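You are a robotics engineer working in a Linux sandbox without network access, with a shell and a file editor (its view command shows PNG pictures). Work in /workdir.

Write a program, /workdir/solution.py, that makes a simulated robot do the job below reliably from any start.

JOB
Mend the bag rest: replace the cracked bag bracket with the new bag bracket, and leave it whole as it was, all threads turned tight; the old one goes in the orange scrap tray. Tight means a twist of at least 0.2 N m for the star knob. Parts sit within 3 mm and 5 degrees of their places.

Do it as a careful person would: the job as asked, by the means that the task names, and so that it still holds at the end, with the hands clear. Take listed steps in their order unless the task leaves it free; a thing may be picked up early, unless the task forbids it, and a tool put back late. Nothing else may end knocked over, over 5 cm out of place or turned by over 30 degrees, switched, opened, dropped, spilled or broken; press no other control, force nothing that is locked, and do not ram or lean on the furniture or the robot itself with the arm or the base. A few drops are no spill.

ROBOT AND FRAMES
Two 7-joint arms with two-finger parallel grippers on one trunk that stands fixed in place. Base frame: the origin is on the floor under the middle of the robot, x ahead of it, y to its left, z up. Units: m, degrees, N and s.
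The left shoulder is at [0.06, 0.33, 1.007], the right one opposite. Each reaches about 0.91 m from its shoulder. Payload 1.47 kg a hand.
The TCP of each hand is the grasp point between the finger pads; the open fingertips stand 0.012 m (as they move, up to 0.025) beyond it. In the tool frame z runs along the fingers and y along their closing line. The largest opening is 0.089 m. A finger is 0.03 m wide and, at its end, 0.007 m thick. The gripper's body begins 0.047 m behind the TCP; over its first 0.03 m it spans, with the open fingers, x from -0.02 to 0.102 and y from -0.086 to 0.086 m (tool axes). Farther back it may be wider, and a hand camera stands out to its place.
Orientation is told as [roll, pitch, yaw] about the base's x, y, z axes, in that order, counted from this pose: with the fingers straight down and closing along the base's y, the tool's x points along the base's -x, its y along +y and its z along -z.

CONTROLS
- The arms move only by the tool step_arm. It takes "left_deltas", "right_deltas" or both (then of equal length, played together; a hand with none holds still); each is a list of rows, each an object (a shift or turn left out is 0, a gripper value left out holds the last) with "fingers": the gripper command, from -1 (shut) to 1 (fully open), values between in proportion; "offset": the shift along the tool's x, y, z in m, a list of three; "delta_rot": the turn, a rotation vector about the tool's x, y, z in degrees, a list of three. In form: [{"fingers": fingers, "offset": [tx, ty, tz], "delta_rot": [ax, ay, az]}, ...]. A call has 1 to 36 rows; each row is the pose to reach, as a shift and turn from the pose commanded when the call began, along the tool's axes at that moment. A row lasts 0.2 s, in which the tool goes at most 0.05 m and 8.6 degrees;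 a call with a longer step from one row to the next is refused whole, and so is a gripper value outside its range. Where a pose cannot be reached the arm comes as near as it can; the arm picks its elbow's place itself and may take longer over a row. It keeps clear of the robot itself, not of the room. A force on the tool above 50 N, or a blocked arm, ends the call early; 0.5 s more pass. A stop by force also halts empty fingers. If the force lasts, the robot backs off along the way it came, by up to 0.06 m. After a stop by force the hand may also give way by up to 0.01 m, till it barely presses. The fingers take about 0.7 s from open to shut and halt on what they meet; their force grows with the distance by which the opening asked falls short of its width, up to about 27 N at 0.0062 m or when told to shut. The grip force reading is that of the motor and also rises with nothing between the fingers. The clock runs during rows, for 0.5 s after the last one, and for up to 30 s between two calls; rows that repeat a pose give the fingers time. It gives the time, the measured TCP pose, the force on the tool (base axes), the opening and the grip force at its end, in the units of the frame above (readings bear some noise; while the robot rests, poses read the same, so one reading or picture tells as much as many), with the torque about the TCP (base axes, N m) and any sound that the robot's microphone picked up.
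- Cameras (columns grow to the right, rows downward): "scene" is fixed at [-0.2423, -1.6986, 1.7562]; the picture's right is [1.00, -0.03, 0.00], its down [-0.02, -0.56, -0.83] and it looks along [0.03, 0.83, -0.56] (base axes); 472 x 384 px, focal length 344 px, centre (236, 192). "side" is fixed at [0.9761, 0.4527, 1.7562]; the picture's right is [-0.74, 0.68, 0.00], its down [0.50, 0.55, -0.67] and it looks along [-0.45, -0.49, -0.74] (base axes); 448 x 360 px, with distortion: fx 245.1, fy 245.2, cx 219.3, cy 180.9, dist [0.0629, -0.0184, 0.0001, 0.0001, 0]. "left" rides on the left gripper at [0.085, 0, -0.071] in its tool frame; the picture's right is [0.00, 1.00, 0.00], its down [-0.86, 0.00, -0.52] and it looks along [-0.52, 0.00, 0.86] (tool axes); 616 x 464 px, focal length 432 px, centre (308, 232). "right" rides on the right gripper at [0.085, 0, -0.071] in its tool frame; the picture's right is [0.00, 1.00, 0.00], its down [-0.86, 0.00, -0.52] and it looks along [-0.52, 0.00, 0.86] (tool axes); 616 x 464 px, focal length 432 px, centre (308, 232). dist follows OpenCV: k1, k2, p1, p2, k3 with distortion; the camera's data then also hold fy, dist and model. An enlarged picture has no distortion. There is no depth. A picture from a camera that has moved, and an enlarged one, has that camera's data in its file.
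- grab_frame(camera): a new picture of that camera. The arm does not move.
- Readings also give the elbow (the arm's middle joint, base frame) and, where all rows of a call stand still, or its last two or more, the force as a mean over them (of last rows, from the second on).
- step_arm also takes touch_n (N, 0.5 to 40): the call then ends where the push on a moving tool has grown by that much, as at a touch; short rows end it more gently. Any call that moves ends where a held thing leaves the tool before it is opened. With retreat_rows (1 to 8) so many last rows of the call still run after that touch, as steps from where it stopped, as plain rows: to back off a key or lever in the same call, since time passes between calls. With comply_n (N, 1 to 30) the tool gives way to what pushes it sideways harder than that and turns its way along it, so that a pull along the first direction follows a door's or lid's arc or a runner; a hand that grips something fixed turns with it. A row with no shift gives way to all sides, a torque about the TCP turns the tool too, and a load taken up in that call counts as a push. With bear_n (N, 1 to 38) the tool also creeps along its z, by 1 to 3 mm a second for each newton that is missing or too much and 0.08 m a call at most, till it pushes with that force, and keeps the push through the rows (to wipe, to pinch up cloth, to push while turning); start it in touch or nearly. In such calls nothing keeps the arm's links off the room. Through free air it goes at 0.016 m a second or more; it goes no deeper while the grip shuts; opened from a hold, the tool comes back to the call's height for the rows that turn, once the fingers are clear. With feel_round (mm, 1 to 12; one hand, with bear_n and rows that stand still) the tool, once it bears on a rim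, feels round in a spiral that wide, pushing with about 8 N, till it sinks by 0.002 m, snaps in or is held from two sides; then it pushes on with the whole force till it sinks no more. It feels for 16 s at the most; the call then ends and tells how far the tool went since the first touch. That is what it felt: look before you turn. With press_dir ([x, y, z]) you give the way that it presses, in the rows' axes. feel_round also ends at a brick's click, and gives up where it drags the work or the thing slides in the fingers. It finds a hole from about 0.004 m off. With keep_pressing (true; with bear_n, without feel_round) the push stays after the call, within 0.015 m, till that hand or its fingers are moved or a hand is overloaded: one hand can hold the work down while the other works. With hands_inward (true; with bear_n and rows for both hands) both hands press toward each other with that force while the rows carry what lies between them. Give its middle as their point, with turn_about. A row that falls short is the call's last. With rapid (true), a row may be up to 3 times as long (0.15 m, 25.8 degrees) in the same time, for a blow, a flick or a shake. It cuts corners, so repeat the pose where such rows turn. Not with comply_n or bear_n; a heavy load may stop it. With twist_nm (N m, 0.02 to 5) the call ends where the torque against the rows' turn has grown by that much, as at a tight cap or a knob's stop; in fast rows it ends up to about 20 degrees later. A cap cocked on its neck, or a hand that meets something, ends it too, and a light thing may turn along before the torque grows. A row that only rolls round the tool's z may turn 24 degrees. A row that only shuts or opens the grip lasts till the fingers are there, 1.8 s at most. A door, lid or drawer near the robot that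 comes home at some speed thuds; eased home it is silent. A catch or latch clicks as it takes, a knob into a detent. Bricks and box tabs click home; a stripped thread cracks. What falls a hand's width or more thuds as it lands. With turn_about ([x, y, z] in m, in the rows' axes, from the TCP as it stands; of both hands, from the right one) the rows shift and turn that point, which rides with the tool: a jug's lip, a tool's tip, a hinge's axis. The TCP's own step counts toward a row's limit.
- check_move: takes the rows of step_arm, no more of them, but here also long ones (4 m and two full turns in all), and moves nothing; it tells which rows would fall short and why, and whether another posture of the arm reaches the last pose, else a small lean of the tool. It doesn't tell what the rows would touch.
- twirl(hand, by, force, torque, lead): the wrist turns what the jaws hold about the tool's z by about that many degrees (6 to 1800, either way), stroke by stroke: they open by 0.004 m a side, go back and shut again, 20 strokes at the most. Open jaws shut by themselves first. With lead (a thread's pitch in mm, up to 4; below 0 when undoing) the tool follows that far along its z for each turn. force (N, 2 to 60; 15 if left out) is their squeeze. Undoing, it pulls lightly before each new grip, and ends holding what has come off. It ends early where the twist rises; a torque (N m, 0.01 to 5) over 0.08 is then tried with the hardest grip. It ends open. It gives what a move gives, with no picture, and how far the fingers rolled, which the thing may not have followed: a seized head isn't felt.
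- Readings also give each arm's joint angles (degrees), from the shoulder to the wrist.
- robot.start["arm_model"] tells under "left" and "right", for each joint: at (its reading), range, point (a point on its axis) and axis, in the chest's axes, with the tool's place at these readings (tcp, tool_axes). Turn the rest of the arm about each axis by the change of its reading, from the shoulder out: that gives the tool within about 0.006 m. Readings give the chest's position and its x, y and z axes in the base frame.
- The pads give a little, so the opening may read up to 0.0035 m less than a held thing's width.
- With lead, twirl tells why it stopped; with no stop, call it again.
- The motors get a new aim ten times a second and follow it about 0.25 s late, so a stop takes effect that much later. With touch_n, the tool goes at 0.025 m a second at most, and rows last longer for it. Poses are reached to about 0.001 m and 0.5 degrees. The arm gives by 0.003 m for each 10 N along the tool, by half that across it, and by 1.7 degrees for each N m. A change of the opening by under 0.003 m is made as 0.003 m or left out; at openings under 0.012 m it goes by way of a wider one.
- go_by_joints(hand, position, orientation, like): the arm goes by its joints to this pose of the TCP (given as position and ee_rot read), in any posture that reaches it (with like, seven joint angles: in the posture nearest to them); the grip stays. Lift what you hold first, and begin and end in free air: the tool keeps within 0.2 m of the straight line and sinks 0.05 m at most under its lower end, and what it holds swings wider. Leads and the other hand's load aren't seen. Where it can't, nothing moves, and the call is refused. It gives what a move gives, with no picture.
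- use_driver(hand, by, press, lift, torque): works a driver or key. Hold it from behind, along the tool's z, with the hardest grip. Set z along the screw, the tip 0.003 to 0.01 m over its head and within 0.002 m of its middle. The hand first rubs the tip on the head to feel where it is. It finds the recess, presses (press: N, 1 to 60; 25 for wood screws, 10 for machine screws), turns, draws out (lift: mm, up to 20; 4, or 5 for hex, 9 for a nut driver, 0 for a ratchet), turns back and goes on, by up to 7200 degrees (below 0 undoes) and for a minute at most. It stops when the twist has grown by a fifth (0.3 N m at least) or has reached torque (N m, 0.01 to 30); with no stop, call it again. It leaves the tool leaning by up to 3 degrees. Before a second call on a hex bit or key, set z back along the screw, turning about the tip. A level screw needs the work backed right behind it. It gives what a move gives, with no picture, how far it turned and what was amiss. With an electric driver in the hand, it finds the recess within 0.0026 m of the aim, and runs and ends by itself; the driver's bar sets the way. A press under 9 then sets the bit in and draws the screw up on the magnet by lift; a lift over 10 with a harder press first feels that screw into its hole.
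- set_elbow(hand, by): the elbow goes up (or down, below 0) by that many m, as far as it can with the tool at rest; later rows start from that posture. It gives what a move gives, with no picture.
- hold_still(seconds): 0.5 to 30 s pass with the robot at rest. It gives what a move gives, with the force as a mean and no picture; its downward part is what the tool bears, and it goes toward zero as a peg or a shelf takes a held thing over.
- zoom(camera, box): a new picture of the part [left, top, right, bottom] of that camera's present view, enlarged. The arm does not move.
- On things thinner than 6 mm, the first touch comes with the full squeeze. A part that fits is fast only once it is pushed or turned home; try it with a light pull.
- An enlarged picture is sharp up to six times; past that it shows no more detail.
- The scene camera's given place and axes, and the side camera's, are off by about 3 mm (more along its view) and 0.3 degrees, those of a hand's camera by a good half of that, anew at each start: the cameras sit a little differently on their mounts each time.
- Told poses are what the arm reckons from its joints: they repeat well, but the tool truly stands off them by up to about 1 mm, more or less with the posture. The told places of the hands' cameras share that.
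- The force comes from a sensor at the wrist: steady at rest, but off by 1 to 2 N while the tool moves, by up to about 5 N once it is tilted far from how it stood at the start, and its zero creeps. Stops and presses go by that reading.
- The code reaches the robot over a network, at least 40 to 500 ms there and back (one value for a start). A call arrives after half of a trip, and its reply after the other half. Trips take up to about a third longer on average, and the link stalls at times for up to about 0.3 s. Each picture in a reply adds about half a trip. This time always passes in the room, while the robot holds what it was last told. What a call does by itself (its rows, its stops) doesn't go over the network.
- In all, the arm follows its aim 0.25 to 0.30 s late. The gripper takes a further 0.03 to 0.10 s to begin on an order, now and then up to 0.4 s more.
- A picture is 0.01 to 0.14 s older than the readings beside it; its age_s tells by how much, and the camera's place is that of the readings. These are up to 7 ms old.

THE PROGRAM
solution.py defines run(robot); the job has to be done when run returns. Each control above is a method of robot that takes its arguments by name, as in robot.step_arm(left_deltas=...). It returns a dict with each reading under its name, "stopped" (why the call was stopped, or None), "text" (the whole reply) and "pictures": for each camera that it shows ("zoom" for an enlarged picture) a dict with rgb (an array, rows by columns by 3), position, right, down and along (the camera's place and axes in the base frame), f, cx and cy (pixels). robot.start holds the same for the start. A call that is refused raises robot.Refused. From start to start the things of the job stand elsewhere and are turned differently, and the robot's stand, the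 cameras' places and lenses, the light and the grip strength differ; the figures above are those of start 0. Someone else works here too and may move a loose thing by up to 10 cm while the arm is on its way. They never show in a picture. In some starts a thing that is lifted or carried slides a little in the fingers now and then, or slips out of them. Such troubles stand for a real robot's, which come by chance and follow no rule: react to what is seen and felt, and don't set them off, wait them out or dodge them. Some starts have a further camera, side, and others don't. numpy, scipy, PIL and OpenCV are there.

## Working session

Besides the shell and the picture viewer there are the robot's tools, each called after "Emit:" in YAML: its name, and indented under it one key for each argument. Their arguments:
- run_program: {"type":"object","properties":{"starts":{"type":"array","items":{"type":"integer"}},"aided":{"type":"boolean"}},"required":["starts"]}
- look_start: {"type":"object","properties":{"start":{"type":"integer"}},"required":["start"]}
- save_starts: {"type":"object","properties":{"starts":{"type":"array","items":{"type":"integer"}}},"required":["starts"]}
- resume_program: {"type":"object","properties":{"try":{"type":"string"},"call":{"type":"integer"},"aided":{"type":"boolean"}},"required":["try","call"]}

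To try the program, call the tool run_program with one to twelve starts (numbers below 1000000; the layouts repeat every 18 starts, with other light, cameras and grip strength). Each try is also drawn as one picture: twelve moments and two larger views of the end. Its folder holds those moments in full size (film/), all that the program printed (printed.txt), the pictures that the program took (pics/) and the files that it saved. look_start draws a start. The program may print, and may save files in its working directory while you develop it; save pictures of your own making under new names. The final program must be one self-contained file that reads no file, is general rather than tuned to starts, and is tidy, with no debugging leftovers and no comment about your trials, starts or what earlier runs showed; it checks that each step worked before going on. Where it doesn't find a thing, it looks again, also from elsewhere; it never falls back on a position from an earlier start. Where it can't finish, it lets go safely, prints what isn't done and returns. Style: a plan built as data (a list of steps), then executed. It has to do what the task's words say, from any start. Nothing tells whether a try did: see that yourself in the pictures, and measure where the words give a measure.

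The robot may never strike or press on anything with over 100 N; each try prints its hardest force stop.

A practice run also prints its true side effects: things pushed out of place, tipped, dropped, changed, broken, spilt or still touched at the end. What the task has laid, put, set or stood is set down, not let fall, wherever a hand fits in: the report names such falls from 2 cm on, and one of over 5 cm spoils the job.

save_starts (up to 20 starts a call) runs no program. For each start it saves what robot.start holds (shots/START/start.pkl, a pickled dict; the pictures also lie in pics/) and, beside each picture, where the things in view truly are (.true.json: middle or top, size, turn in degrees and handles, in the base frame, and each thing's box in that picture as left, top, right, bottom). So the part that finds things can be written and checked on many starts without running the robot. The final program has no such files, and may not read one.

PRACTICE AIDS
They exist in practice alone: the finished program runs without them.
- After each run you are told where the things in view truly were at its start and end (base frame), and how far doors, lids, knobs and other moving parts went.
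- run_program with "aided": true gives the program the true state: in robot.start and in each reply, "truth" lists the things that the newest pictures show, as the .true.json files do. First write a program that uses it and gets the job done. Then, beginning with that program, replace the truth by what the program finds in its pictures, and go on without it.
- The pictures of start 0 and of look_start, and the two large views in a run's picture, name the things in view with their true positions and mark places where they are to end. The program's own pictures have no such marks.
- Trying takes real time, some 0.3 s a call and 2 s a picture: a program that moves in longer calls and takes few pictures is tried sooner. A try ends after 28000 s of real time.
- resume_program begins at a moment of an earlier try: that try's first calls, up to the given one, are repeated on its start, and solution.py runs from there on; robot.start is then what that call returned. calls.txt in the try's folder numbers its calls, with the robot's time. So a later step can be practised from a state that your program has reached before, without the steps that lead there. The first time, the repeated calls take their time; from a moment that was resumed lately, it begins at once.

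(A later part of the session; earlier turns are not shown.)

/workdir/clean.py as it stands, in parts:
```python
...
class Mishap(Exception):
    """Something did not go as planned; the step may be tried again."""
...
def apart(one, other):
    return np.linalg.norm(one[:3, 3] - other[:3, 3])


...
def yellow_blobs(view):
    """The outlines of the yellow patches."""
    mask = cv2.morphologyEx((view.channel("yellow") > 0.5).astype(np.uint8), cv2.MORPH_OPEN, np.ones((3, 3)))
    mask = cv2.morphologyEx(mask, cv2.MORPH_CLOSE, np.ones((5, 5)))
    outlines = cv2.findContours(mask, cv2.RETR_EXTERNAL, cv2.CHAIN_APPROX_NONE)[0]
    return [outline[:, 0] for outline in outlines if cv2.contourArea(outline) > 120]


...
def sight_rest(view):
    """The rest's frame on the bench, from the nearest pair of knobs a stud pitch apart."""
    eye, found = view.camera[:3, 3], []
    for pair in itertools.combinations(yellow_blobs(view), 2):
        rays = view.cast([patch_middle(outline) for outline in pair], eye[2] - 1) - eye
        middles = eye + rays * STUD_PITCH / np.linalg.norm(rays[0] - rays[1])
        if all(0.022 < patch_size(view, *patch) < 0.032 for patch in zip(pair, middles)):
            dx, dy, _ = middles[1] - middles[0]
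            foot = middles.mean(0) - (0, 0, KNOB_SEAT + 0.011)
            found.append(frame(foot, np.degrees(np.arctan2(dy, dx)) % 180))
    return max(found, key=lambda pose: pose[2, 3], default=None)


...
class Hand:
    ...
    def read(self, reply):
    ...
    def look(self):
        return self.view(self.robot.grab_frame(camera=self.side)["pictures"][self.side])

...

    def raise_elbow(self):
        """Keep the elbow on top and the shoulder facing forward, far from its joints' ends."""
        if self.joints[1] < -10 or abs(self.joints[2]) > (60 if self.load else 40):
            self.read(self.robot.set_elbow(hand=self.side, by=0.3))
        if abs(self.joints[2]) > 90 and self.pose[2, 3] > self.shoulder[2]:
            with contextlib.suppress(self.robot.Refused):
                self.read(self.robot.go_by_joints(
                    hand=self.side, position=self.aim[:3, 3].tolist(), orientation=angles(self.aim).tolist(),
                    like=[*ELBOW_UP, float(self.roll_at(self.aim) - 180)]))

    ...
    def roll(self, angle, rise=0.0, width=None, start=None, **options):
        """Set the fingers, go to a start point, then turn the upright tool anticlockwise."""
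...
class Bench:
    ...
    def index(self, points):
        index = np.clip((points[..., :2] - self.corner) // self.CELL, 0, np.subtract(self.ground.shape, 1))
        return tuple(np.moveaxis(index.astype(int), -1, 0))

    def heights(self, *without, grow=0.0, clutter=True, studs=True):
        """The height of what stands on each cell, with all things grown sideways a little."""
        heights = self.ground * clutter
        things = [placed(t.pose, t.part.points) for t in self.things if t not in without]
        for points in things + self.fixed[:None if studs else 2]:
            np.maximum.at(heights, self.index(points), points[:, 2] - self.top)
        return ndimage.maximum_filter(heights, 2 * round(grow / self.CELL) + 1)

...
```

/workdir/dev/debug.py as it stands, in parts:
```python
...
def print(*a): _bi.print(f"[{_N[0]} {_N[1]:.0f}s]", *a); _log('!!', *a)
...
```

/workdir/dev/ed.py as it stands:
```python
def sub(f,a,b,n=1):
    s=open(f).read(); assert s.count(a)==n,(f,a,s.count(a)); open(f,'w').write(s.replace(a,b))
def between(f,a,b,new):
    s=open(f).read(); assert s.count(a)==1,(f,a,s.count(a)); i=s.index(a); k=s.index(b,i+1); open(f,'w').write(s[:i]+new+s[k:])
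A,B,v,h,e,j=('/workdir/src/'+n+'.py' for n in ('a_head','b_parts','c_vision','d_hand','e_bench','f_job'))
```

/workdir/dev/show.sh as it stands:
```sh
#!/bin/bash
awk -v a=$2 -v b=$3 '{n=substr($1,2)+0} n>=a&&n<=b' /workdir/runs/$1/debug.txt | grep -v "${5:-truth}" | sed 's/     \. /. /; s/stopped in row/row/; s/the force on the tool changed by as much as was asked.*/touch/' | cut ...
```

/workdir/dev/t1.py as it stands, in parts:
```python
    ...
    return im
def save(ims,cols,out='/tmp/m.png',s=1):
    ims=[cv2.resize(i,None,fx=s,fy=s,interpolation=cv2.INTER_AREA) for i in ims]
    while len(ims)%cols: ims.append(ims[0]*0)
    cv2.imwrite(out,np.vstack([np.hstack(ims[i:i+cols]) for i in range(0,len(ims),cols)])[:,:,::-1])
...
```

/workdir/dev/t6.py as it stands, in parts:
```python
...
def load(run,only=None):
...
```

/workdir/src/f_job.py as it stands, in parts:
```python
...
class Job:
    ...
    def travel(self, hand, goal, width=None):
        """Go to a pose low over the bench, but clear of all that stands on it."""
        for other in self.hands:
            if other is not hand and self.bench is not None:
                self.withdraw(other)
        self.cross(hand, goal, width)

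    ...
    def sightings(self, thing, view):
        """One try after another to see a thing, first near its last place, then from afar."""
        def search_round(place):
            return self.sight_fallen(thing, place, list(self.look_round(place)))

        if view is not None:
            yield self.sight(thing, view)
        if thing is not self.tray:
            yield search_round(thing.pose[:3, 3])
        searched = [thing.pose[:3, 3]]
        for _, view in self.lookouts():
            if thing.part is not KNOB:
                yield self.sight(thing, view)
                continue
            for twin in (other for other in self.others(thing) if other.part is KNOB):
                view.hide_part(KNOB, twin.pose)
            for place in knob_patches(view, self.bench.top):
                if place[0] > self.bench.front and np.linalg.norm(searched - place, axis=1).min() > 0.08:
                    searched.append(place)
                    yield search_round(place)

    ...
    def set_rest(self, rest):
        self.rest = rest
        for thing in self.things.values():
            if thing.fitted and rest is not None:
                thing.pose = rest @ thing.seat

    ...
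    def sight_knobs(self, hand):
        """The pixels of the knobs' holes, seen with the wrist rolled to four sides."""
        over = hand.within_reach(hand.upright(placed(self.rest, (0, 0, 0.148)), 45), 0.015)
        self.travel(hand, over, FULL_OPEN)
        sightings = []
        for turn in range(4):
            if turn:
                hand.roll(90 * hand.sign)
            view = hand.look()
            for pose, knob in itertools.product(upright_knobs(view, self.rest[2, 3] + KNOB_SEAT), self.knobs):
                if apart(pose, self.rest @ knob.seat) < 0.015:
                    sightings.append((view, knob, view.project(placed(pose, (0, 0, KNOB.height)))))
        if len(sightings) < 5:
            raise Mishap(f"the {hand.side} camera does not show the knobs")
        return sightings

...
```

```bash
cd /workdir && python - <<'E'
exec(open('dev/ed.py').read())
sub(v,'''    eye, found = view.camera[:3, 3], []
    for pair in itertools.combinations(yellow_blobs(view), 2):
''','''    eye, found = view.camera[:3, 3], []
    whole = [outline for outline in yellow_blobs(view) if view.clear[outline[:, 1], outline[:, 0]].all()]
    for pair in itertools.combinations(whole, 2):
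''')
sub(v,'''from the nearest pair of knobs a stud pitch apart."""''','''from the nearest two knobs that show whole, a stud pitch apart."""''')
sub(j,'''        sightings = []
        for turn in range(4):
            if turn:
                hand.roll(90 * hand.sign)
            view = hand.look()
            for pose, knob in''','''        sightings, rests = [], [self.rest]
        for turn in range(4):
            if turn:
                hand.roll(90 * hand.sign)
            view = hand.look()
            rests.append(sight_rest(view))
            for pose, knob in''')
sub(j,'''        if len(sightings) < 5:
            raise Mishap(f"the {hand.side} camera does not show the knobs")''','''        if len(sightings) < 5:
            self.set_rest(max((rest for rest in rests if rest is not None), key=lambda rest: rest is not self.rest))
            raise Mishap(f"the {hand.side} camera does not show the knobs where they were thought to be")''')
E
dev/show.sh 031_start133 80 139 230 "xxxx" | grep -v "  truth" | cut -c1-230 | sed 's/ Tz [-0-9.]*//; s/F \[[^]]*\]//'; grep truth runs/031_start133/debug.txt | tail -12 | cut -c1-220
```

```text
[80 213s] . r step 4 {'touch_n': 5} [0.6796, -0.0409, 0.8464] [-0.3, -0.3, -2.3]  w 0.0252 g 27 j 14,53,21,61,-18,69,-145  
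[80 213s]  < comes_free right -> True
[81 214s] . r step 4 {'touch_n': 12} [0.6799, -0.0409, 0.8615] [-0.3, -0.3, -2.4]  w 0.0252 g 28 j 14,52,21,59,-18,71,-145  
[81 214s]  < unscrew second knob -> None
[81 214s]  < pick_up second knob bench -> right
[81 214s] INDUCED DROP ('second knob', 'unscrew the second knob') 2 12
[82 216s] . r step 4  [0.652, -0.07, 0.8633] [-0.1, -0.1, -10.0]  w 0.0372 g 0 j 11,42,18,76,-14,64,-139  heard: thud
[82 216s] !! Trouble (unscrew the second knob): the second knob left the fingers
[82 216s] == let go safely
[83 218s] . r hold 0 {'seconds': 0.5} [0.6519, -0.07, 0.8632] [-0.1, -0.1, -10.0]  w 0.0372 g 0 j 11,42,18,76,-14,64,-139  
[84 219s] . r hold 0 {'seconds': 0.5} [0.6519, -0.07, 0.8632] [-0.1, -0.1, -10.0]  w 0.0372 g 0 j 11,42,18,76,-14,64,-139  
[85 220s] . r step 1  [0.6519, -0.07, 0.8632] [-0.1, -0.1, -10.0]  w 0.0473 g 0 j 11,42,18,76,-14,64,-139  
[86 222s] . r step 9 {'touch_n': 10} [0.6516, -0.0702, 0.9034] [-0.1, -0.1, -10.0]  w 0.0473 g 0 j 11,40,19,73,-13,69,-140  
[86 222s]  < recover -> None
[86 222s] == unscrew the second knob
[87 225s] . r step 7  [0.612, -0.0658, 0.9581] [-0.1, -0.2, -6.4]  w 0.0884 g 0 j 10,30,21,80,-11,72,-142  
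[89 229s] . r step 18  [0.6627, -0.0324, 0.9587] [-0.2, -0.1, -106.1]  w 0.0884 g 0 j 24,46,5,51,-3,83,-46  
[91 234s] . r step 18  [0.6884, -0.0878, 0.9583] [0.2, -0.1, 153.6]  w 0.0884 g 0 j 26,47,-11,50,8,83,44  
[93 238s] . r step 18  [0.6286, -0.1024, 0.9586] [-0.1, -0.2, 53.7]  w 0.0884 g 0 j 44,32,-31,79,16,73,139  
[94 238s]    search 4 939 1.6s ['(0.6075,-0.0184,0.7568 y94.6 t178.7) m0.75 s1.00', '(0.6064,-0.0225,0.7378 y168.4 t17.0) m0.75 s1.00', '(0.6064,-0.0185,0.7366 y95.2 t4.6) m0.75 s1.00']
[94 238s]  < sight_fallen second knob _ _ -> (0.6075,-0.0184,0.7568 y94.6 t178.7)
[94 238s]  < choose_grip second knob bench -> (right (-0.0095,-0.0095,-0.0144 y-135.0 t30.0))
[95 247s] . r step 26  [0.5959, -0.0331, 0.8708] [0.0, -18.1, -138.5]  w 0.0456 g 0 j 30,53,0,53,-4,93,-11  
[96 251s] . r step 16  [0.5773, 0.0066, 0.8188] [0.1, -28.7, -40.4]  w 0.0456 g 0 j 37,36,5,95,-41,52,-72  
[97 253s] . r step 9 {'touch_n': 4} [0.5907, -0.0037, 0.7889] [0.1, -28.7, -40.4]  w 0.0456 g 0 j 36,40,4,94,-42,49,-71  
[98 254s] . r step 1  [0.5903, -0.0035, 0.789] [0.1, -28.7, -40.4]  w 0.0456 g 0 j 36,40,4,94,-42,49,-71  
[99 256s] . r step 5 {'touch_n': 4} [0.5971, -0.0102, 0.7716] [0.1, -28.7, -40.4]  w 0.0456 g 0 j 36,42,3,94,-43,47,-71  
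[100 257s] . r step 1  [0.5969, -0.0099, 0.7724] [0.2, -28.8, -40.4]  w 0.0252 g 28 j 36,42,3,94,-43,47,-71  
[101 258s] . r step 4 {'touch_n': 12} [0.5969, -0.0108, 0.7874] [0.1, -28.7, -40.4]  w 0.0252 g 28 j 35,40,4,94,-43,48,-72  
[101 258s]  < pick_up second knob bench -> right
[102 263s] . r step 19  [0.5756, -0.1645, 0.7889] [0.6, 55.1, -104.5]  w 0.0252 g 28 j -38,39,45,122,64,30,-136  
[102 263s]  < carry right bench -> (0.5795,-0.1510,0.7540 y-19.9 t94.9)
[103 266s] . r step 25 {'touch_n': 3} [0.5756, -0.1643, 0.7706] [0.6, 55.0, -104.5]  w 0.0252 g 28 j -38,42,44,122,64,29,-138 STOP row 11 (right hand): touch
[104 267s] . r hold 0 {'seconds': 0.5} [0.5754, -0.164, 0.7706] [0.6, 55.1, -104.5]  w 0.0252 g 28 j -38,42,44,122,64,29,-138  
[104 267s]  < lower right (0.5795,-0.1510,0.7540 y-19.9 t94.9) -> 0.0015
[105 268s] . r step 1  [0.5751, -0.1648, 0.7706] [0.6, 55.1, -104.5]  w 0.0359 g 0 j -38,42,44,122,64,29,-138  
[106 270s] . r step 5  [0.5587, -0.2237, 0.8135] [0.6, 55.0, -104.6]  w 0.0359 g 0 j -46,31,44,126,61,40,-135  
[107 270s]    fit KNOB (0.5855,-0.1528,0.7525 y-19.4 t94.9) m0.68 s1.00 d [ 5.5 -3.4  0. ] [ 0.  -0.  -3.1]
[108 272s] . r set_ 0 {'hand': 'right', 'by': 0.3} [0.5594, -0.2237, 0.8139] [0.7, 55.1, -104.4]  w 0.0357 g 0 j -16,24,10,125,74,53,-141  right hand out of reach, approached as far as the arm can: row 1
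[109 276s] . r step 20  [0.5405, -0.144, 0.9585] [0.1, 0.3, -11.0]  w 0.0888 g 0 j 7,9,15,107,-2,64,-146  
[111 281s] . r step 18  [0.5938, -0.1136, 0.9585] [0.0, 0.1, -111.0]  w 0.0888 g 0 j 18,21,5,91,-2,68,-46  
[113 285s] . r step 18  [0.6134, -0.1718, 0.9586] [-0.2, 0.0, 149.2]  w 0.0888 g 0 j 26,21,-12,92,5,68,44  
[115 290s] . r step 18  [0.5539, -0.182, 0.9588] [0.0, -0.1, 49.0]  w 0.0888 g 0 j 37,10,-22,107,4,64,145  
[116 290s]    search 4 833 1.5s ['(0.5860,-0.1536,0.7512 y-11.6 t87.1) m0.71 s1.00', '(0.5853,-0.1537,0.7514 y168.5 t85.8) m0.71 s1.00', '(0.5896,-0.1349,0.7546 y-10.3 t102.2) m0.68 s1.00']
[116 290s]  < sight_fallen second knob _ _ -> (0.5860,-0.1536,0.7512 y-11.6 t87.1)
[116 290s]  < leave right (0.5795,-0.1510,0.7540 y-19.9 t94.9) -> None
[116 290s]  < set_down right -> None
[116 290s]  < choose_grip second knob bench -> (right (-0.0210,-0.0121,0.0155 y30.0 t105.0))
[117 298s] . r step 26  [0.5776, -0.1384, 0.8553] [4.3, -9.6, -143.1]  w 0.046 g 0 j 24,28,-2,96,-6,64,-11  
[118 301s] . r step 8  [0.5834, -0.1271, 0.8295] [5.4, -12.2, -100.8]  w 0.046 g 0 j 23,29,3,102,-18,54,-43  
[119 303s] . r step 9 {'touch_n': 4} [0.5846, -0.1349, 0.7955] [5.3, -12.2, -100.9]  w 0.046 g 0 j 22,32,3,103,-19,50,-42  
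[120 305s] . r step 5 {'touch_n': 4} [0.5865, -0.1398, 0.7757] [5.4, -12.2, -100.9]  w 0.046 g 0 j 22,34,2,104,-20,47,-42  
[121 306s] . r step 1  [0.5863, -0.1395, 0.776] [5.4, -12.2, -100.9]  w 0.046 g 0 j 22,34,2,104,-20,47,-42  
[122 307s] . r step 1  [0.5862, -0.1389, 0.7765] [5.9, -12.1, -101.0]  w 0.0256 g 28 j 22,33,2,104,-20,46,-41  
[123 308s] . r step 4 {'touch_n': 12} [0.5859, -0.1391, 0.7911] [5.9, -12.1, -101.0]  w 0.0256 g 28 j 22,32,2,104,-20,48,-42  
[123 308s]  < pick_up second knob bench -> right
[124 312s] . r step 16  [0.5633, -0.1524, 0.7862] [-0.1, 55.0, -150.6]  w 0.0256 g 28 j -40,60,60,144,12,-53,-61  
[124 312s]  < carry right bench -> (0.5791,-0.1439,0.7432 y-1.5 t19.9)
[125 315s] . r step 25 {'touch_n': 3} [0.564, -0.1528, 0.7678] [-0.1, 55.1, -150.6]  w 0.0256 g 28 j -38,63,57,142,9,-54,-61 STOP row 12 (right hand): touch
[126 316s] . r hold 0 {'seconds': 0.5} [0.5639, -0.1527, 0.7678] [-0.1, 55.1, -150.6]  w 0.0256 g 28 j -38,63,57,142,9,-54,-61  
[126 316s]  < lower right (0.5791,-0.1439,0.7432 y-1.5 t19.9) -> 0.0014
[127 318s] . r step 1  [0.5637, -0.1525, 0.7676] [-0.1, 55.1, -150.6]  w 0.0363 g 0 j -38,64,57,142,9,-54,-61  
[128 319s] . r step 5  [0.5096, -0.1827, 0.8108] [-0.1, 55.0, -150.6]  w 0.0363 g 0 j -50,54,64,157,10,-55,-58  
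[129 319s]    fit KNOB (0.5690,-0.1485,0.7472 y-1.5 t19.9) m0.58 s1.00 d [-10.8  -4.9  -0. ] [ 0. -0.  0.]
[130 321s] . r set_ 0 {'hand': 'right', 'by': 0.3} [0.5104, -0.1829, 0.8106] [-0.1, 55.1, -150.6]  w 0.0363 g 0 j -10,30,18,156,-17,-57,-12  right hand out of reach, approached as far as the arm can: row 1
[131 327s] . r step 25  [0.5387, -0.1366, 0.9587] [0.0, -0.2, -10.0]  w 0.0888 g 0 j 32,45,-24,55,-163,-82,23  
[133 330s] . r step 18  [0.5628, -0.1229, 0.9582] [0.4, 0.0, -56.6]  w 0.0888 g 0 j 28,63,-34,25,-150,-96,71  right hand out of reach, approached as far as the arm can: row 9 (row 9: joint 6 at its end (1
[133 330s] !! Trouble (unscrew the second knob): the right hand did not arrive (out of reach)
[133 330s] == let go safely
[134 331s] . r hold 0 {'seconds': 0.5} [0.5628, -0.1228, 0.9583] [0.4, 0.0, -56.5]  w 0.0888 g 0 j 28,62,-34,25,-150,-96,71  
[135 332s] . r hold 0 {'seconds': 0.5} [0.5628, -0.1228, 0.9582] [0.4, 0.0, -56.5]  w 0.0888 g 0 j 28,62,-34,25,-150,-96,71  
[135 332s]  < recover -> None
[135 332s] == unscrew the second knob
[136 335s] . r step 11  [0.5393, -0.1373, 0.9581] [-0.2, 0.0, -10.0]  w 0.0888 g 0 j 34,46,-28,55,-160,-83,21  
[138 338s] . r step 18  [0.5623, -0.1237, 0.9579] [0.1, -0.1, -56.8]  w 0.0888 g 0 j 29,62,-37,27,-148,-96,70  right hand out of reach, approached as far as the arm can: row 9 (row 9: joint 6 at its end (1 
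[138 338s] !! Trouble (unscrew the second knob): the right hand did not arrive (out of reach)
[138 338s] == let go safely
[139 339s] . r hold 0 {'seconds': 0.5} [0.5622, -0.1237, 0.9579] [0.1, -0.1, -56.7]  w 0.0888 g 0 j 29,62,-37,27,-148,-96,70  
[94 238s]    truth new(0.701,-0.280,0.740 y-12 t0) plate(0.680,-0.075,0.798 y-90 t0) knob(0.609,-0.018,0.749 y14 t180) knob(0.582,-0.072,0.740 y-75 t0) old(0.680,-0.075,0.782 y-90 t0) tray(0.674,0.130,0.740 y-15 t0)
[107 270s]    truth new(0.701,-0.280,0.740 y-12 t0) plate(0.680,-0.075,0.798 y-90 t0) knob(0.588,-0.146,0.753 y-13 t90) knob(0.582,-0.072,0.740 y-75 t0) old(0.680,-0.075,0.782 y-90 t0) tray(0.674,0.130,0.740 y-15 t0)
[110 276s]    truth new(0.701,-0.280,0.740 y-12 t0) plate(0.680,-0.075,0.798 y-90 t0) knob(0.588,-0.146,0.753 y-13 t90) knob(0.582,-0.072,0.740 y-75 t0) old(0.680,-0.075,0.782 y-90 t0) tray(0.674,0.130,0.740 y-15 t0)
[112 281s]    truth new(0.701,-0.280,0.740 y-12 t0) plate(0.680,-0.075,0.798 y-90 t0) knob(0.588,-0.146,0.753 y-13 t90) knob(0.582,-0.072,0.740 y-75 t0) old(0.680,-0.075,0.782 y-90 t0) tray(0.674,0.130,0.740 y-15 t0)
[114 285s]    truth new(0.701,-0.280,0.740 y-12 t0) plate(0.680,-0.075,0.798 y-90 t0) knob(0.588,-0.146,0.753 y-13 t90) knob(0.582,-0.072,0.740 y-75 t0) old(0.680,-0.075,0.782 y-90 t0) tray(0.674,0.130,0.740 y-15 t0)
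[116 290s]    truth new(0.701,-0.280,0.740 y-12 t0) plate(0.680,-0.075,0.798 y-90 t0) knob(0.588,-0.146,0.753 y-13 t90) knob(0.582,-0.072,0.740 y-75 t0) old(0.680,-0.075,0.782 y-90 t0)
[129 319s]    truth new(0.701,-0.280,0.740 y-12 t0) plate(0.680,-0.075,0.798 y-90 t0) knob(0.576,-0.145,0.740 y26 t0) knob(0.582,-0.072,0.740 y-75 t0) old(0.680,-0.075,0.782 y-90 t0) tray(0.674,0.130,0.740 y-15 t0)
[132 327s]    truth new(0.701,-0.280,0.740 y-12 t0) plate(0.680,-0.075,0.798 y-90 t0) knob(0.576,-0.145,0.740 y26 t0) knob(0.582,-0.072,0.740 y-75 t0) old(0.680,-0.075,0.782 y-90 t0) tray(0.674,0.130,0.740 y-15 t0)
[137 335s]    truth new(0.701,-0.280,0.740 y-12 t0) plate(0.680,-0.075,0.798 y-90 t0) knob(0.576,-0.145,0.740 y26 t0) knob(0.582,-0.072,0.740 y-75 t0) old(0.680,-0.075,0.782 y-90 t0) tray(0.674,0.130,0.740 y-15 t0)
[142 343s]    truth new(0.701,-0.280,0.740 y-12 t0) plate(0.680,-0.075,0.798 y-90 t0) knob(0.576,-0.145,0.740 y26 t0) knob(0.582,-0.072,0.740 y-75 t0) old(0.680,-0.075,0.782 y-90 t0) tray(0.674,0.130,0.740 y-15 t0)
[147 351s]    truth new(0.701,-0.280,0.740 y-12 t0) plate(0.680,-0.075,0.798 y-90 t0) knob(0.576,-0.145,0.740 y26 t0) knob(0.582,-0.072,0.740 y-75 t0) old(0.680,-0.075,0.782 y-90 t0) tray(0.674,0.130,0.740 y-15 t0)
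[152 359s]    truth new(0.701,-0.280,0.740 y-12 t0) plate(0.680,-0.075,0.798 y-90 t0) knob(0.576,-0.145,0.740 y26 t0) knob(0.582,-0.072,0.740 y-75 t0) old(0.680,-0.075,0.782 y-90 t0) tray(0.674,0.130,0.740 y-15 t0)
```

```bash
cd /workdir && python - <<'E'
exec(open('dev/ed.py').read())
sub(h,'''    def raise_elbow(self):
        """Keep the elbow on top and the shoulder facing forward, far from its joints' ends."""
''','''    def wrist_flipped(self):
        return self.joints[5] < 0 and self.load is None

    def raise_elbow(self):
        """Keep the elbow on top, the shoulder facing forward and the wrist bent down, far from the joints' ends."""
''')
sub(h,'''        if abs(self.joints[2]) > 90 and self.pose[2, 3] > self.shoulder[2]:''','''        if (abs(self.joints[2]) > 90 or self.wrist_flipped()) and self.pose[2, 3] > self.shoulder[2]:''')
sub(j,'''            if other is not hand and self.bench is not None:''','''            if self.bench is not None and (other is not hand or hand.wrist_flipped()):''')
E
dev/show.sh 031_start139 54 192 250 "xxxx" | grep -v "  truth\|^\[[0-9 s]*\] \. " | cut -c1-250 | head -60; grep truth runs/031_start139/debug.txt | grep -o "^\[[0-9]* \|knob([^)]*)" | tr '\n' ' ' | sed 's/\[/\n[/g' | awk '{k=$2$3$4$5$6$7; if(k!=p)print; p=k}' | head -30
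```

```text
[54 136s]  < comes_free right -> True
[55 137s]  < unscrew first knob -> None
[55 137s]  < pick_up first knob bench -> right
[55 137s] INDUCED DROP ('first knob', 'unscrew the first knob') 2 10
[56 139s] !! Trouble (unscrew the first knob): the first knob left the fingers
[56 139s] == let go safely
[60 144s]  < recover -> None
[60 144s] == unscrew the first knob
[69 161s]    search 4 0 0.0s []
[69 161s]  < sight_fallen first knob _ _ -> None
[83 196s]    search 4 11 0.4s ['(0.9276,0.2966,0.7615 y-3.8 t78.2) m0.58 s0.50', '(0.9340,0.2738,0.7554 y171.3 t80.5) m0.54 s0.50']
[83 196s]  < sight_fallen first knob _ _ -> None
[92 221s]    search 4 1567 1.7s ['(0.6352,0.3731,0.7515 y146.2 t89.2) m0.53 s1.00', '(0.6543,0.4015,0.7529 y153.4 t98.2) m0.51 s1.00', '(0.6329,0.3990,0.7513 y46.5 t88.8) m0.51 s1.00']
[92 221s]  < sight_fallen first knob _ _ -> None
[106 256s]    search 4 32 1.2s ['(0.9925,-0.1506,0.7314 y95.1 t39.6) m0.62 s0.27', '(0.9949,-0.1565,0.7568 y121.5 t40.3) m0.60 s0.28', '(1.0032,-0.1454,0.7575 y178.2 t87.2) m0.61 s0.24']
[106 256s]  < sight_fallen first knob _ _ -> None
[116 282s]    search 4 490 1.7s ['(0.6052,-0.4623,0.7534 y99.4 t105.1) m0.52 s1.00', '(0.6089,-0.4625,0.7492 y60.4 t67.8) m0.51 s1.00', '(0.6052,-0.4626,0.7532 y98.9 t105.5) m0.51 s1.00']
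[116 282s]  < sight_fallen first knob _ _ -> None
[139 340s]    search 4 48 1.3s ['(1.0040,-0.1519,0.7507 y71.0 t122.7) m0.40 s0.55', '(0.9934,-0.1387,0.7452 y27.0 t63.3) m0.41 s0.49', '(0.9831,-0.1417,0.7441 y72.8 t49.9) m0.40 s0.54']
[139 340s]  < sight_fallen first knob _ _ -> None
[157 385s]    search 4 0 0.0s []
[157 385s]  < sight_fallen first knob _ _ -> None
[162 401s] !! Trouble (unscrew the first knob): the first knob is not to be seen
[162 401s] == let go safely
[164 403s]  < recover -> None
[164 403s] == unscrew the first knob
[172 421s]    search 4 0 0.0s []
[172 421s]  < sight_fallen first knob _ _ -> None
[186 455s]    search 4 5 0.5s ['(0.9280,0.2879,0.7737 y89.4 t66.9) m0.64 s0.50', '(0.9281,0.2835,0.7728 y44.3 t67.5) m0.63 s0.50', '(0.9410,0.3049,0.7552 y150.0 t79.7) m0.50 s0.56']
[186 455s]  < sight_fallen first knob _ _ -> (0.9280,0.2879,0.7737 y89.4 t66.9)
[186 455s]  < choose_grip first knob bench -> (left (0.0113,0.0113,0.0366 y-135.0 t150.0))
[189 470s] !! Trouble (unscrew the first knob): the fingers met something on their way round the first knob
[189 470s] == let go safely
[5  knob(0.680,-0.041,0.806 y-90 t0) knob(0.680,-0.109,0.806 y-90 t0) 
[63  knob(0.680,-0.041,0.806 y-90 t0) knob(0.069,-0.181,0.055 y76 t180) 
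[74  knob(0.680,-0.041,0.806 y-90 t0) 
[110  
[114  knob(0.069,-0.181,0.055 y76 t180) 
[116  
[121  knob(0.680,-0.041,0.806 y-90 t0) 
[162  
[166  knob(0.680,-0.041,0.806 y-90 t0) 
[168  knob(0.680,-0.041,0.806 y-90 t0) knob(0.069,-0.181,0.055 y76 t180) 
[170  knob(0.680,-0.041,0.806 y-90 t0) 
[229  
[233  knob(0.069,-0.181,0.055 y76 t180) 
[236  
[242  knob(0.680,-0.041,0.806 y-90 t0) 
[283  
[298  knob(0.680,-0.041,0.806 y-90 t0) 
[300  
[312  knob(0.680,-0.041,0.806 y-90 t0) 
[323  
[327  knob(0.069,-0.181,0.055 y76 t180) 
[330  
[336  knob(0.680,-0.041,0.806 y-90 t0) 
[377  
[392  knob(0.680,-0.041,0.806 y-90 t0) 
[394  
[406  knob(0.680,-0.041,0.806 y-90 t0) 
[417  
[430  knob(0.680,-0.041,0.806 y-90 t0) 
[471  
```

View /workdir/runs/031_start139/film.png

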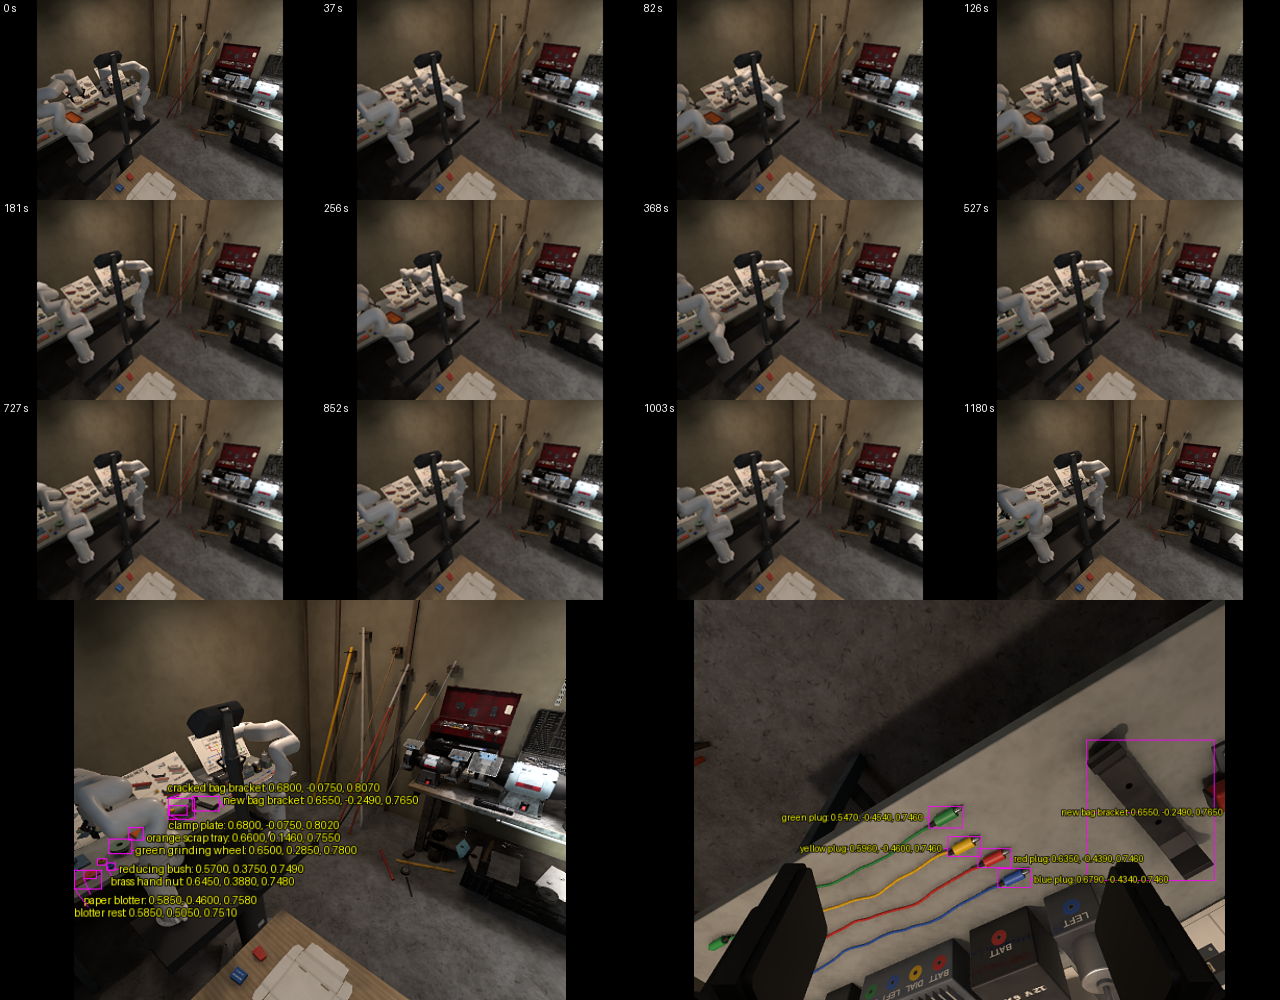

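```bash
cd /workdir && python - <<'E'
exec(open('dev/ed.py').read())
sub(j,'''                if place[0] > self.bench.front and np.linalg.norm(searched - place, axis=1).min() > 0.08:''','''                if self.bench.was_bare(place) and np.linalg.norm(searched - place, axis=1).min() > 0.08:''')
sub(e,'''    def heights(self,''','''    def was_bare(self, place):
        return place[0] > self.front and self.ground[self.index(place)] == 0

    def heights(self,''')
import pickle,cv2,numpy as np
ims=[]
for r in ('031_start139','031_start138','031_start134','030_start126'):
    g,h,c,f=pickle.load(open(f'runs/{r}/map.pkl','rb'))
    im=np.dstack([np.where(g>0,90+g*1000,0),np.where(h>g,200,0),np.where(g>0,90+g*1000,0)]).astype(np.uint8)
    im[:int((f-c[0])/0.005)]+=40
    ims.append(cv2.resize(im[::-1,::-1],None,fx=2.5,fy=2.5,interpolation=cv2.INTER_NEAREST)); print(f)
cv2.imwrite('/tmp/m.png',np.vstack([np.hstack(ims[:2]),np.hstack(ims[2:])]))
E
dev/show.sh 031_start138 158 280 250 "xxxx" | grep -v "  truth\|^\[[0-9 s]*\] \. .*  $\|search\|== " | sed 's/ Tz [-0-9.]*//; s/ j [-0-9,]*//' | cut -c1-190 | head -70; grep truth runs/031_start138/debug.txt | grep -o "^\[[0-9]* \|old([^)]*)\|tray([^)]*)" | tr '\n' ' ' | sed 's/\[/\n[/g' | awk '{k=$2$3$4$5$6$7; if(k!=p)print; p=k}' | tail -12
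```

```text
0.5036501979453766
0.5022911510498729
0.502684009731066
0.5028464449403702
[159 385s]  < pick_up cracked bracket tray -> left
[159 385s] INDUCED DROP ('cracked bracket', 'lay the cracked bracket in the scrap tray') 3 17
[160 387s] !! Trouble (lay the cracked bracket in the scrap tray): the cracked bracket left the fingers
[164 392s]  < recover -> None
[172 410s]    fit BRACKET (0.8023,-0.0395,0.7381 y52.8 t0.1) m0.65 s0.65 d [-0.  0. -0.] [ 0.  0. -0.]
[172 410s]    fit BRACKET (0.8020,-0.0394,0.7545 y52.5 t179.1) m0.42 s0.72 d [-0.1 -0.3 -0.4] [-0.9 -0.5  0.4]
[172 410s]  < sight_fallen cracked bracket _ _ -> (0.8023,-0.0395,0.7381 y52.8 t0.1)
[172 410s]  < choose_grip cracked bracket tray -> (right (-0.0146,0.0000,0.0333 y-0.0 t150.0))
[173 420s] . l set_ 0 {'hand': 'left', 'by': 0.3} [0.6553, 0.0552, 0.959] [0.0, -0.1, -56.4] F [0.5, 0.8, -0.2] w 0.0888 g 0  left hand out of reach, approached as far as the arm can: row 1
[176 431s] . r set_ 0 {'hand': 'right', 'by': 0.3} [0.4204, -0.351, 1.0496] [0.2, 0.0, -33.1] F [0.3, 0.1, -0.5] w 0.0352 g 0  right hand out of reach, approached as far as the arm can: row 
[178 437s]    fit BRACKET (0.7997,-0.0392,0.7384 y53.0 t0.0) m0.51 s0.81 d [-1.4  2.2  0. ] [0.  0.  0.2]
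[178 437s]    crack True
[178 437s]  < sight cracked bracket _ -> (0.7997,-0.0392,0.7384 y53.0 t0.0)
[186 450s]  < pick_up cracked bracket tray -> right
[187 454s]  < carry right tray -> (0.6706,0.1625,0.7425 y-7.9 t0.1)
[188 454s]    fit BRACKET (0.6697,0.1617,0.7790 y-7.5 t3.1) m0.63 s0.47 d [-1.6 -0.3 -5. ] [0.  2.9 0.4]
[188 454s]    fit BRACKET (0.6697,0.1617,0.7790 y-7.6 t3.3) m0.63 s0.47 d [-1.6 -0.3 -5. ] [-0.   3.1  0.4]
[188 454s]  < check_grip right -> True
[189 454s]    fit TRAY (0.6702,0.1605,0.7384 y176.0 t0.0) m0.19 s0.24 d [0.2 2.  0. ] [0.  0.  3.9]
[189 454s] !! Trouble (lay the cracked bracket in the scrap tray): the tray is not where it was
[192 461s]  < carry right studs -> (0.6787,-0.0254,0.7804 y90.1 t0.0)
[193 461s]    fit BRACKET (0.6770,-0.0237,0.8259 y90.1 t0.2) m0.64 s0.50 d [ 1.5  1.8 -1.1] [-0.  -0.1 -0. ]
[193 461s]    fit BRACKET (0.6770,-0.0237,0.8259 y90.1 t0.2) m0.64 s0.50 d [ 1.5  1.8 -1.1] [ 0.  -0.1 -0. ]
[193 461s]  < check_grip right -> True
[196 469s] . r step 36 {'touch_n': 3} [0.6804, -0.0417, 0.8189] [0.1, 33.1, -90.0] F [0.5, 0.9, -0.1] w 0.036 g 28 STOP row 24 (right hand): touch
[197 470s]  < lower right (0.6787,-0.0254,0.7804 y90.1 t0.0) -> -0.0004
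[197 470s]  < slip_on right -> None
[200 473s]    fit BRACKET (0.6789,-0.0259,0.7804 y90.2 t0.0) m0.44 s0.73 d [-0.5 -0.1  0. ] [0.  0.  0.1]
[200 473s]  < leave right (0.6787,-0.0254,0.7804 y90.1 t0.0) -> None
[200 473s]  < recover -> None
[202 479s] . l set_ 0 {'hand': 'left', 'by': 0.3} [0.42, 0.3501, 1.0502] [0.2, 0.1, 33.2] F [0.1, 0.6, 0.3] w 0.0888 g 0  left hand out of reach, approached as far as the arm can: row 1
[204 482s]    fit TRAY (0.6737,0.1764,0.7384 y177.3 t0.0) m0.71 s1.00 d [ -1.1 -14.2   0. ] [0.  0.  5.2]
[204 482s]  < sight scrap tray _ -> (0.6737,0.1764,0.7384 y177.3 t0.0)
[204 482s]  < choose_grip cracked bracket tray -> (left (0.0000,0.0000,0.0315 y180.0 t170.0))
[212 498s]  < pick_up cracked bracket tray -> left
[213 501s] . l step 17  [0.6757, 0.0998, 0.8324] [0.0, 10.0, 144.2] F [0.2, 0.4, 0.1] w 0.0 g 23 STOP row 11 (left hand): the held thing left the tool; the commanded pose is now the measured
[214 502s] !! Trouble (lay the cracked bracket in the scrap tray): the cracked bracket left the fingers
[218 508s]  < recover -> None
[226 527s]    fit BRACKET (0.7067,0.1148,0.7572 y-1.5 t91.3) m0.46 s1.00 d [ 0.   0.1 -0. ] [ 0.1 -0.   0. ]
[226 527s]    fit BRACKET (0.7068,0.0999,0.7546 y-0.7 t85.5) m0.34 s0.96 d [0.5 2.3 1.1] [ 3.3 -0.7  1.3]
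[226 527s]  < sight_fallen cracked bracket _ _ -> (0.7067,0.1148,0.7572 y-1.5 t91.3)
[226 527s]  < choose_grip cracked bracket tray -> (left (-0.0208,-0.0273,0.0080 y180.0 t90.0))
[227 534s] . l set_ 0 {'hand': 'left', 'by': 0.3} [0.65, 0.131, 0.9579] [-0.1, 0.1, -50.5] F [0.2, 0.4, 0.5] w 0.0888 g 0  left hand out of reach, approached as far as the arm can: row 1
[230 545s] . l step 13 {'touch_n': 4} [0.7268, 0.1051, 0.7932] [-1.6, 0.2, 178.6] F [0.0, 0.7, 1.0] w 0.0356 g 0 STOP row 13 (left hand): touch
[230 545s] !! Trouble (lay the cracked bracket in the scrap tray): the fingers met something on their way round the cracked bracket
[234 551s]  < recover -> None
[243 571s]    fit BRACKET (0.7071,0.1147,0.7565 y178.4 t91.8) m0.49 s0.99 d [ 0.1 -0.   0. ] [ 0. -0.  0.]
[243 571s]    fit BRACKET (0.7055,0.0989,0.7565 y178.5 t88.0) m0.35 s0.97 d [1.2 0.5 0.2] [-0.2  0.1  0.5]
[243 571s]  < sight_fallen cracked bracket _ _ -> (0.7071,0.1147,0.7565 y178.4 t91.8)
[243 571s]  < choose_grip cracked bracket tray -> (left (-0.0351,-0.0243,0.0080 y-165.0 t90.0))
[246 588s] . l step 13 {'touch_n': 4} [0.7382, 0.1052, 0.7963] [-1.7, 14.9, 178.2] F [0.0, 0.8, 0.8] w 0.036 g 0 STOP row 12 (left hand): touch
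[246 588s] !! Trouble (lay the cracked bracket in the scrap tray): the fingers met something on their way round the cracked bracket
[250 594s]  < recover -> None
[259 616s]    fit BRACKET (0.7071,0.1147,0.7565 y178.3 t92.4) m0.48 s0.98 d [0. 0. 0.] [-0. -0. -0.]
[259 616s]    fit BRACKET (0.7066,0.0988,0.7556 y178.7 t87.3) m0.34 s0.97 d [ 0.1 -0.2  0.1] [-0.3  0.3  0.1]
[259 616s]  < sight_fallen cracked bracket _ _ -> (0.7071,0.1147,0.7565 y178.3 t92.4)
[262 637s] . l step 13 {'touch_n': 3} [0.7066, 0.1063, 0.7991] [0.4, 0.1, 8.1] F [-0.3, 0.8, 1.2] w 0.0 g 20 STOP row 13 (left hand): touch
[272 656s]    fit BRACKET (0.7193,0.1113,0.7562 y178.6 t90.9) m0.48 s0.99 d [-0.2  0.1 -0. ] [-0.  0. -0.]
[272 656s]    fit BRACKET (0.7192,0.0953,0.7560 y178.8 t88.6) m0.33 s0.97 d [-0.5 -0.1  0.1] [-0.5  0.2  0. ]
[272 656s]  < sight_fallen cracked bracket _ _ -> (0.7193,0.1113,0.7562 y178.6 t90.9)
[272 656s]  < drag_clear cracked bracket -> None
[272 656s]  < choose_grip cracked bracket tray -> (left (0.0065,-0.0243,0.0080 y-165.0 t90.0))
[275 674s] . l step 13 {'touch_n': 4} [0.7081, 0.1028, 0.7946] [-1.1, 14.9, 178.2] F [0.2, 0.3, -0.2] w 0.0356 g 0 STOP row 12 (left hand): touch
[275 674s] !! Trouble (lay the cracked bracket in the scrap tray): the fingers met something on their way round the cracked bracket
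[279 679s]  < recover -> None
[279 679s] !! Not done: lay the cracked bracket in the scrap tray; fit the new bracket; put the clamp plate back; screw the first knob tight; screw the second knob tight
[280 685s] !! cpu 50 rss 302
[127  old(0.680,-0.025,0.782 y-90 t0) 
[134  old(0.680,-0.025,0.782 y-90 t0) tray(0.669,0.162,0.740 y-8 t0) 
[142  old(0.679,-0.025,0.782 y-90 t0) tray(0.669,0.162,0.740 y-8 t0) 
[148  old(0.679,-0.025,0.782 y-90 t0) 
[166  old(0.801,-0.040,0.740 y-127 t0) tray(0.672,0.176,0.740 y-3 t0) 
[188  old(0.672,0.162,0.780 y172 t3) tray(0.672,0.176,0.740 y-3 t0) 
[193  old(0.679,-0.024,0.828 y-90 t0) tray(0.672,0.176,0.740 y-3 t0) 
[200  old(0.680,-0.026,0.782 y-90 t0) tray(0.672,0.176,0.740 y-3 t0) 
[220  old(0.705,0.089,0.758 y-1 t90) tray(0.672,0.176,0.740 y-3 t0) 
[237  old(0.705,0.089,0.758 y-1 t90) tray(0.673,0.176,0.740 y-3 t0) 
[253  old(0.705,0.089,0.758 y-1 t90) tray(0.674,0.177,0.740 y-3 t0) 
[266  old(0.718,0.086,0.758 y-1 t90) tray(0.674,0.177,0.740 y-3 t0) 
```

View /tmp/m.png

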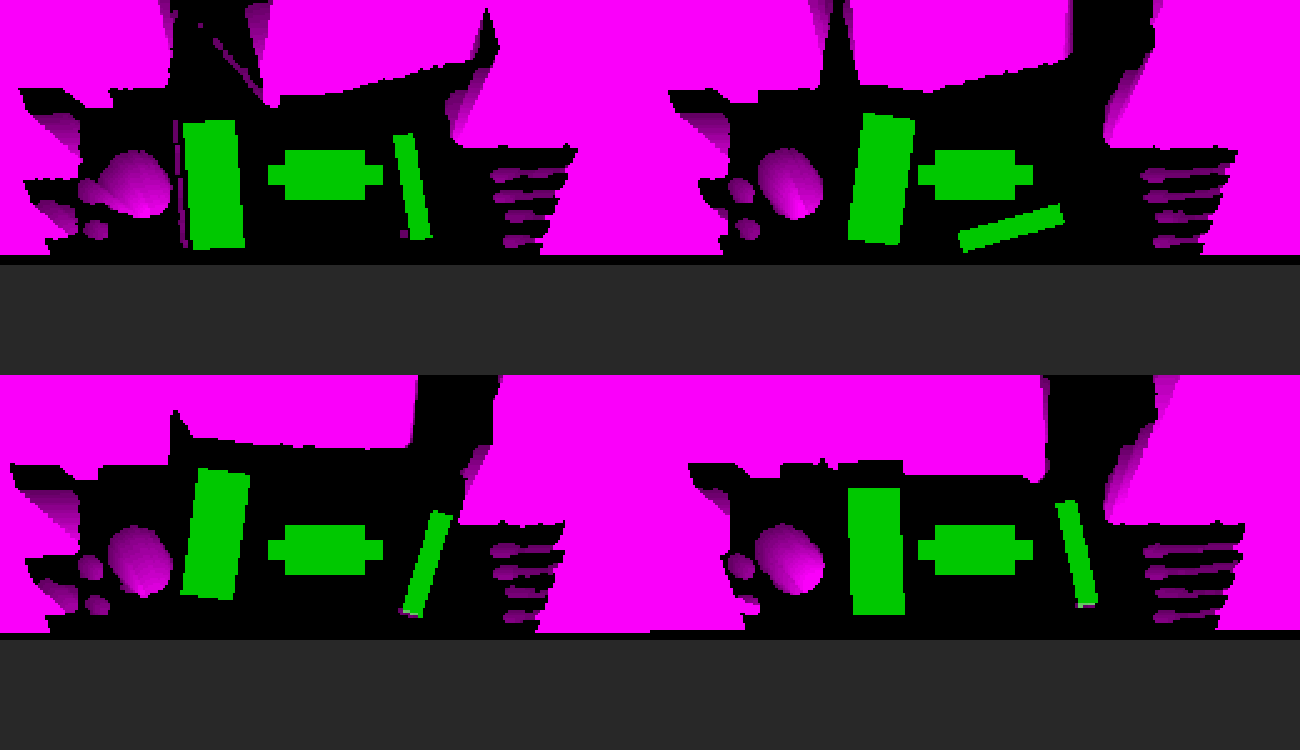

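```bash
cd /workdir && ls && cat build.sh && wc -l src/*.py
```

```text
build.sh
clean.py
dev
mont.py
pics
runs
shots
solution.py
src
start0
tab.py
#!/bin/bash
cd /workdir
cat src/a_head.py src/b_parts.py src/c_vision.py src/d_hand.py src/e_bench.py src/f_job.py > clean.py
if [ "$1" = clean ]; then cp clean.py solution.py; else cat clean.py dev/debug.py > solution.py; fi
if [ "$1" = drops ]; then sed -i "s/^_DROPS = 0/_DROPS = ${2:-0.7}/" solution.py; fi
python -m pyflakes clean.py 2>/dev/null; python -c "import ast;ast.parse(open('/workdir/solution.py').read())"; wc -l clean.py
  119 src/a_head.py
  170 src/b_parts.py
  275 src/c_vision.py
  160 src/d_hand.py
  115 src/e_bench.py
  719 src/f_job.py
 1558 total
```

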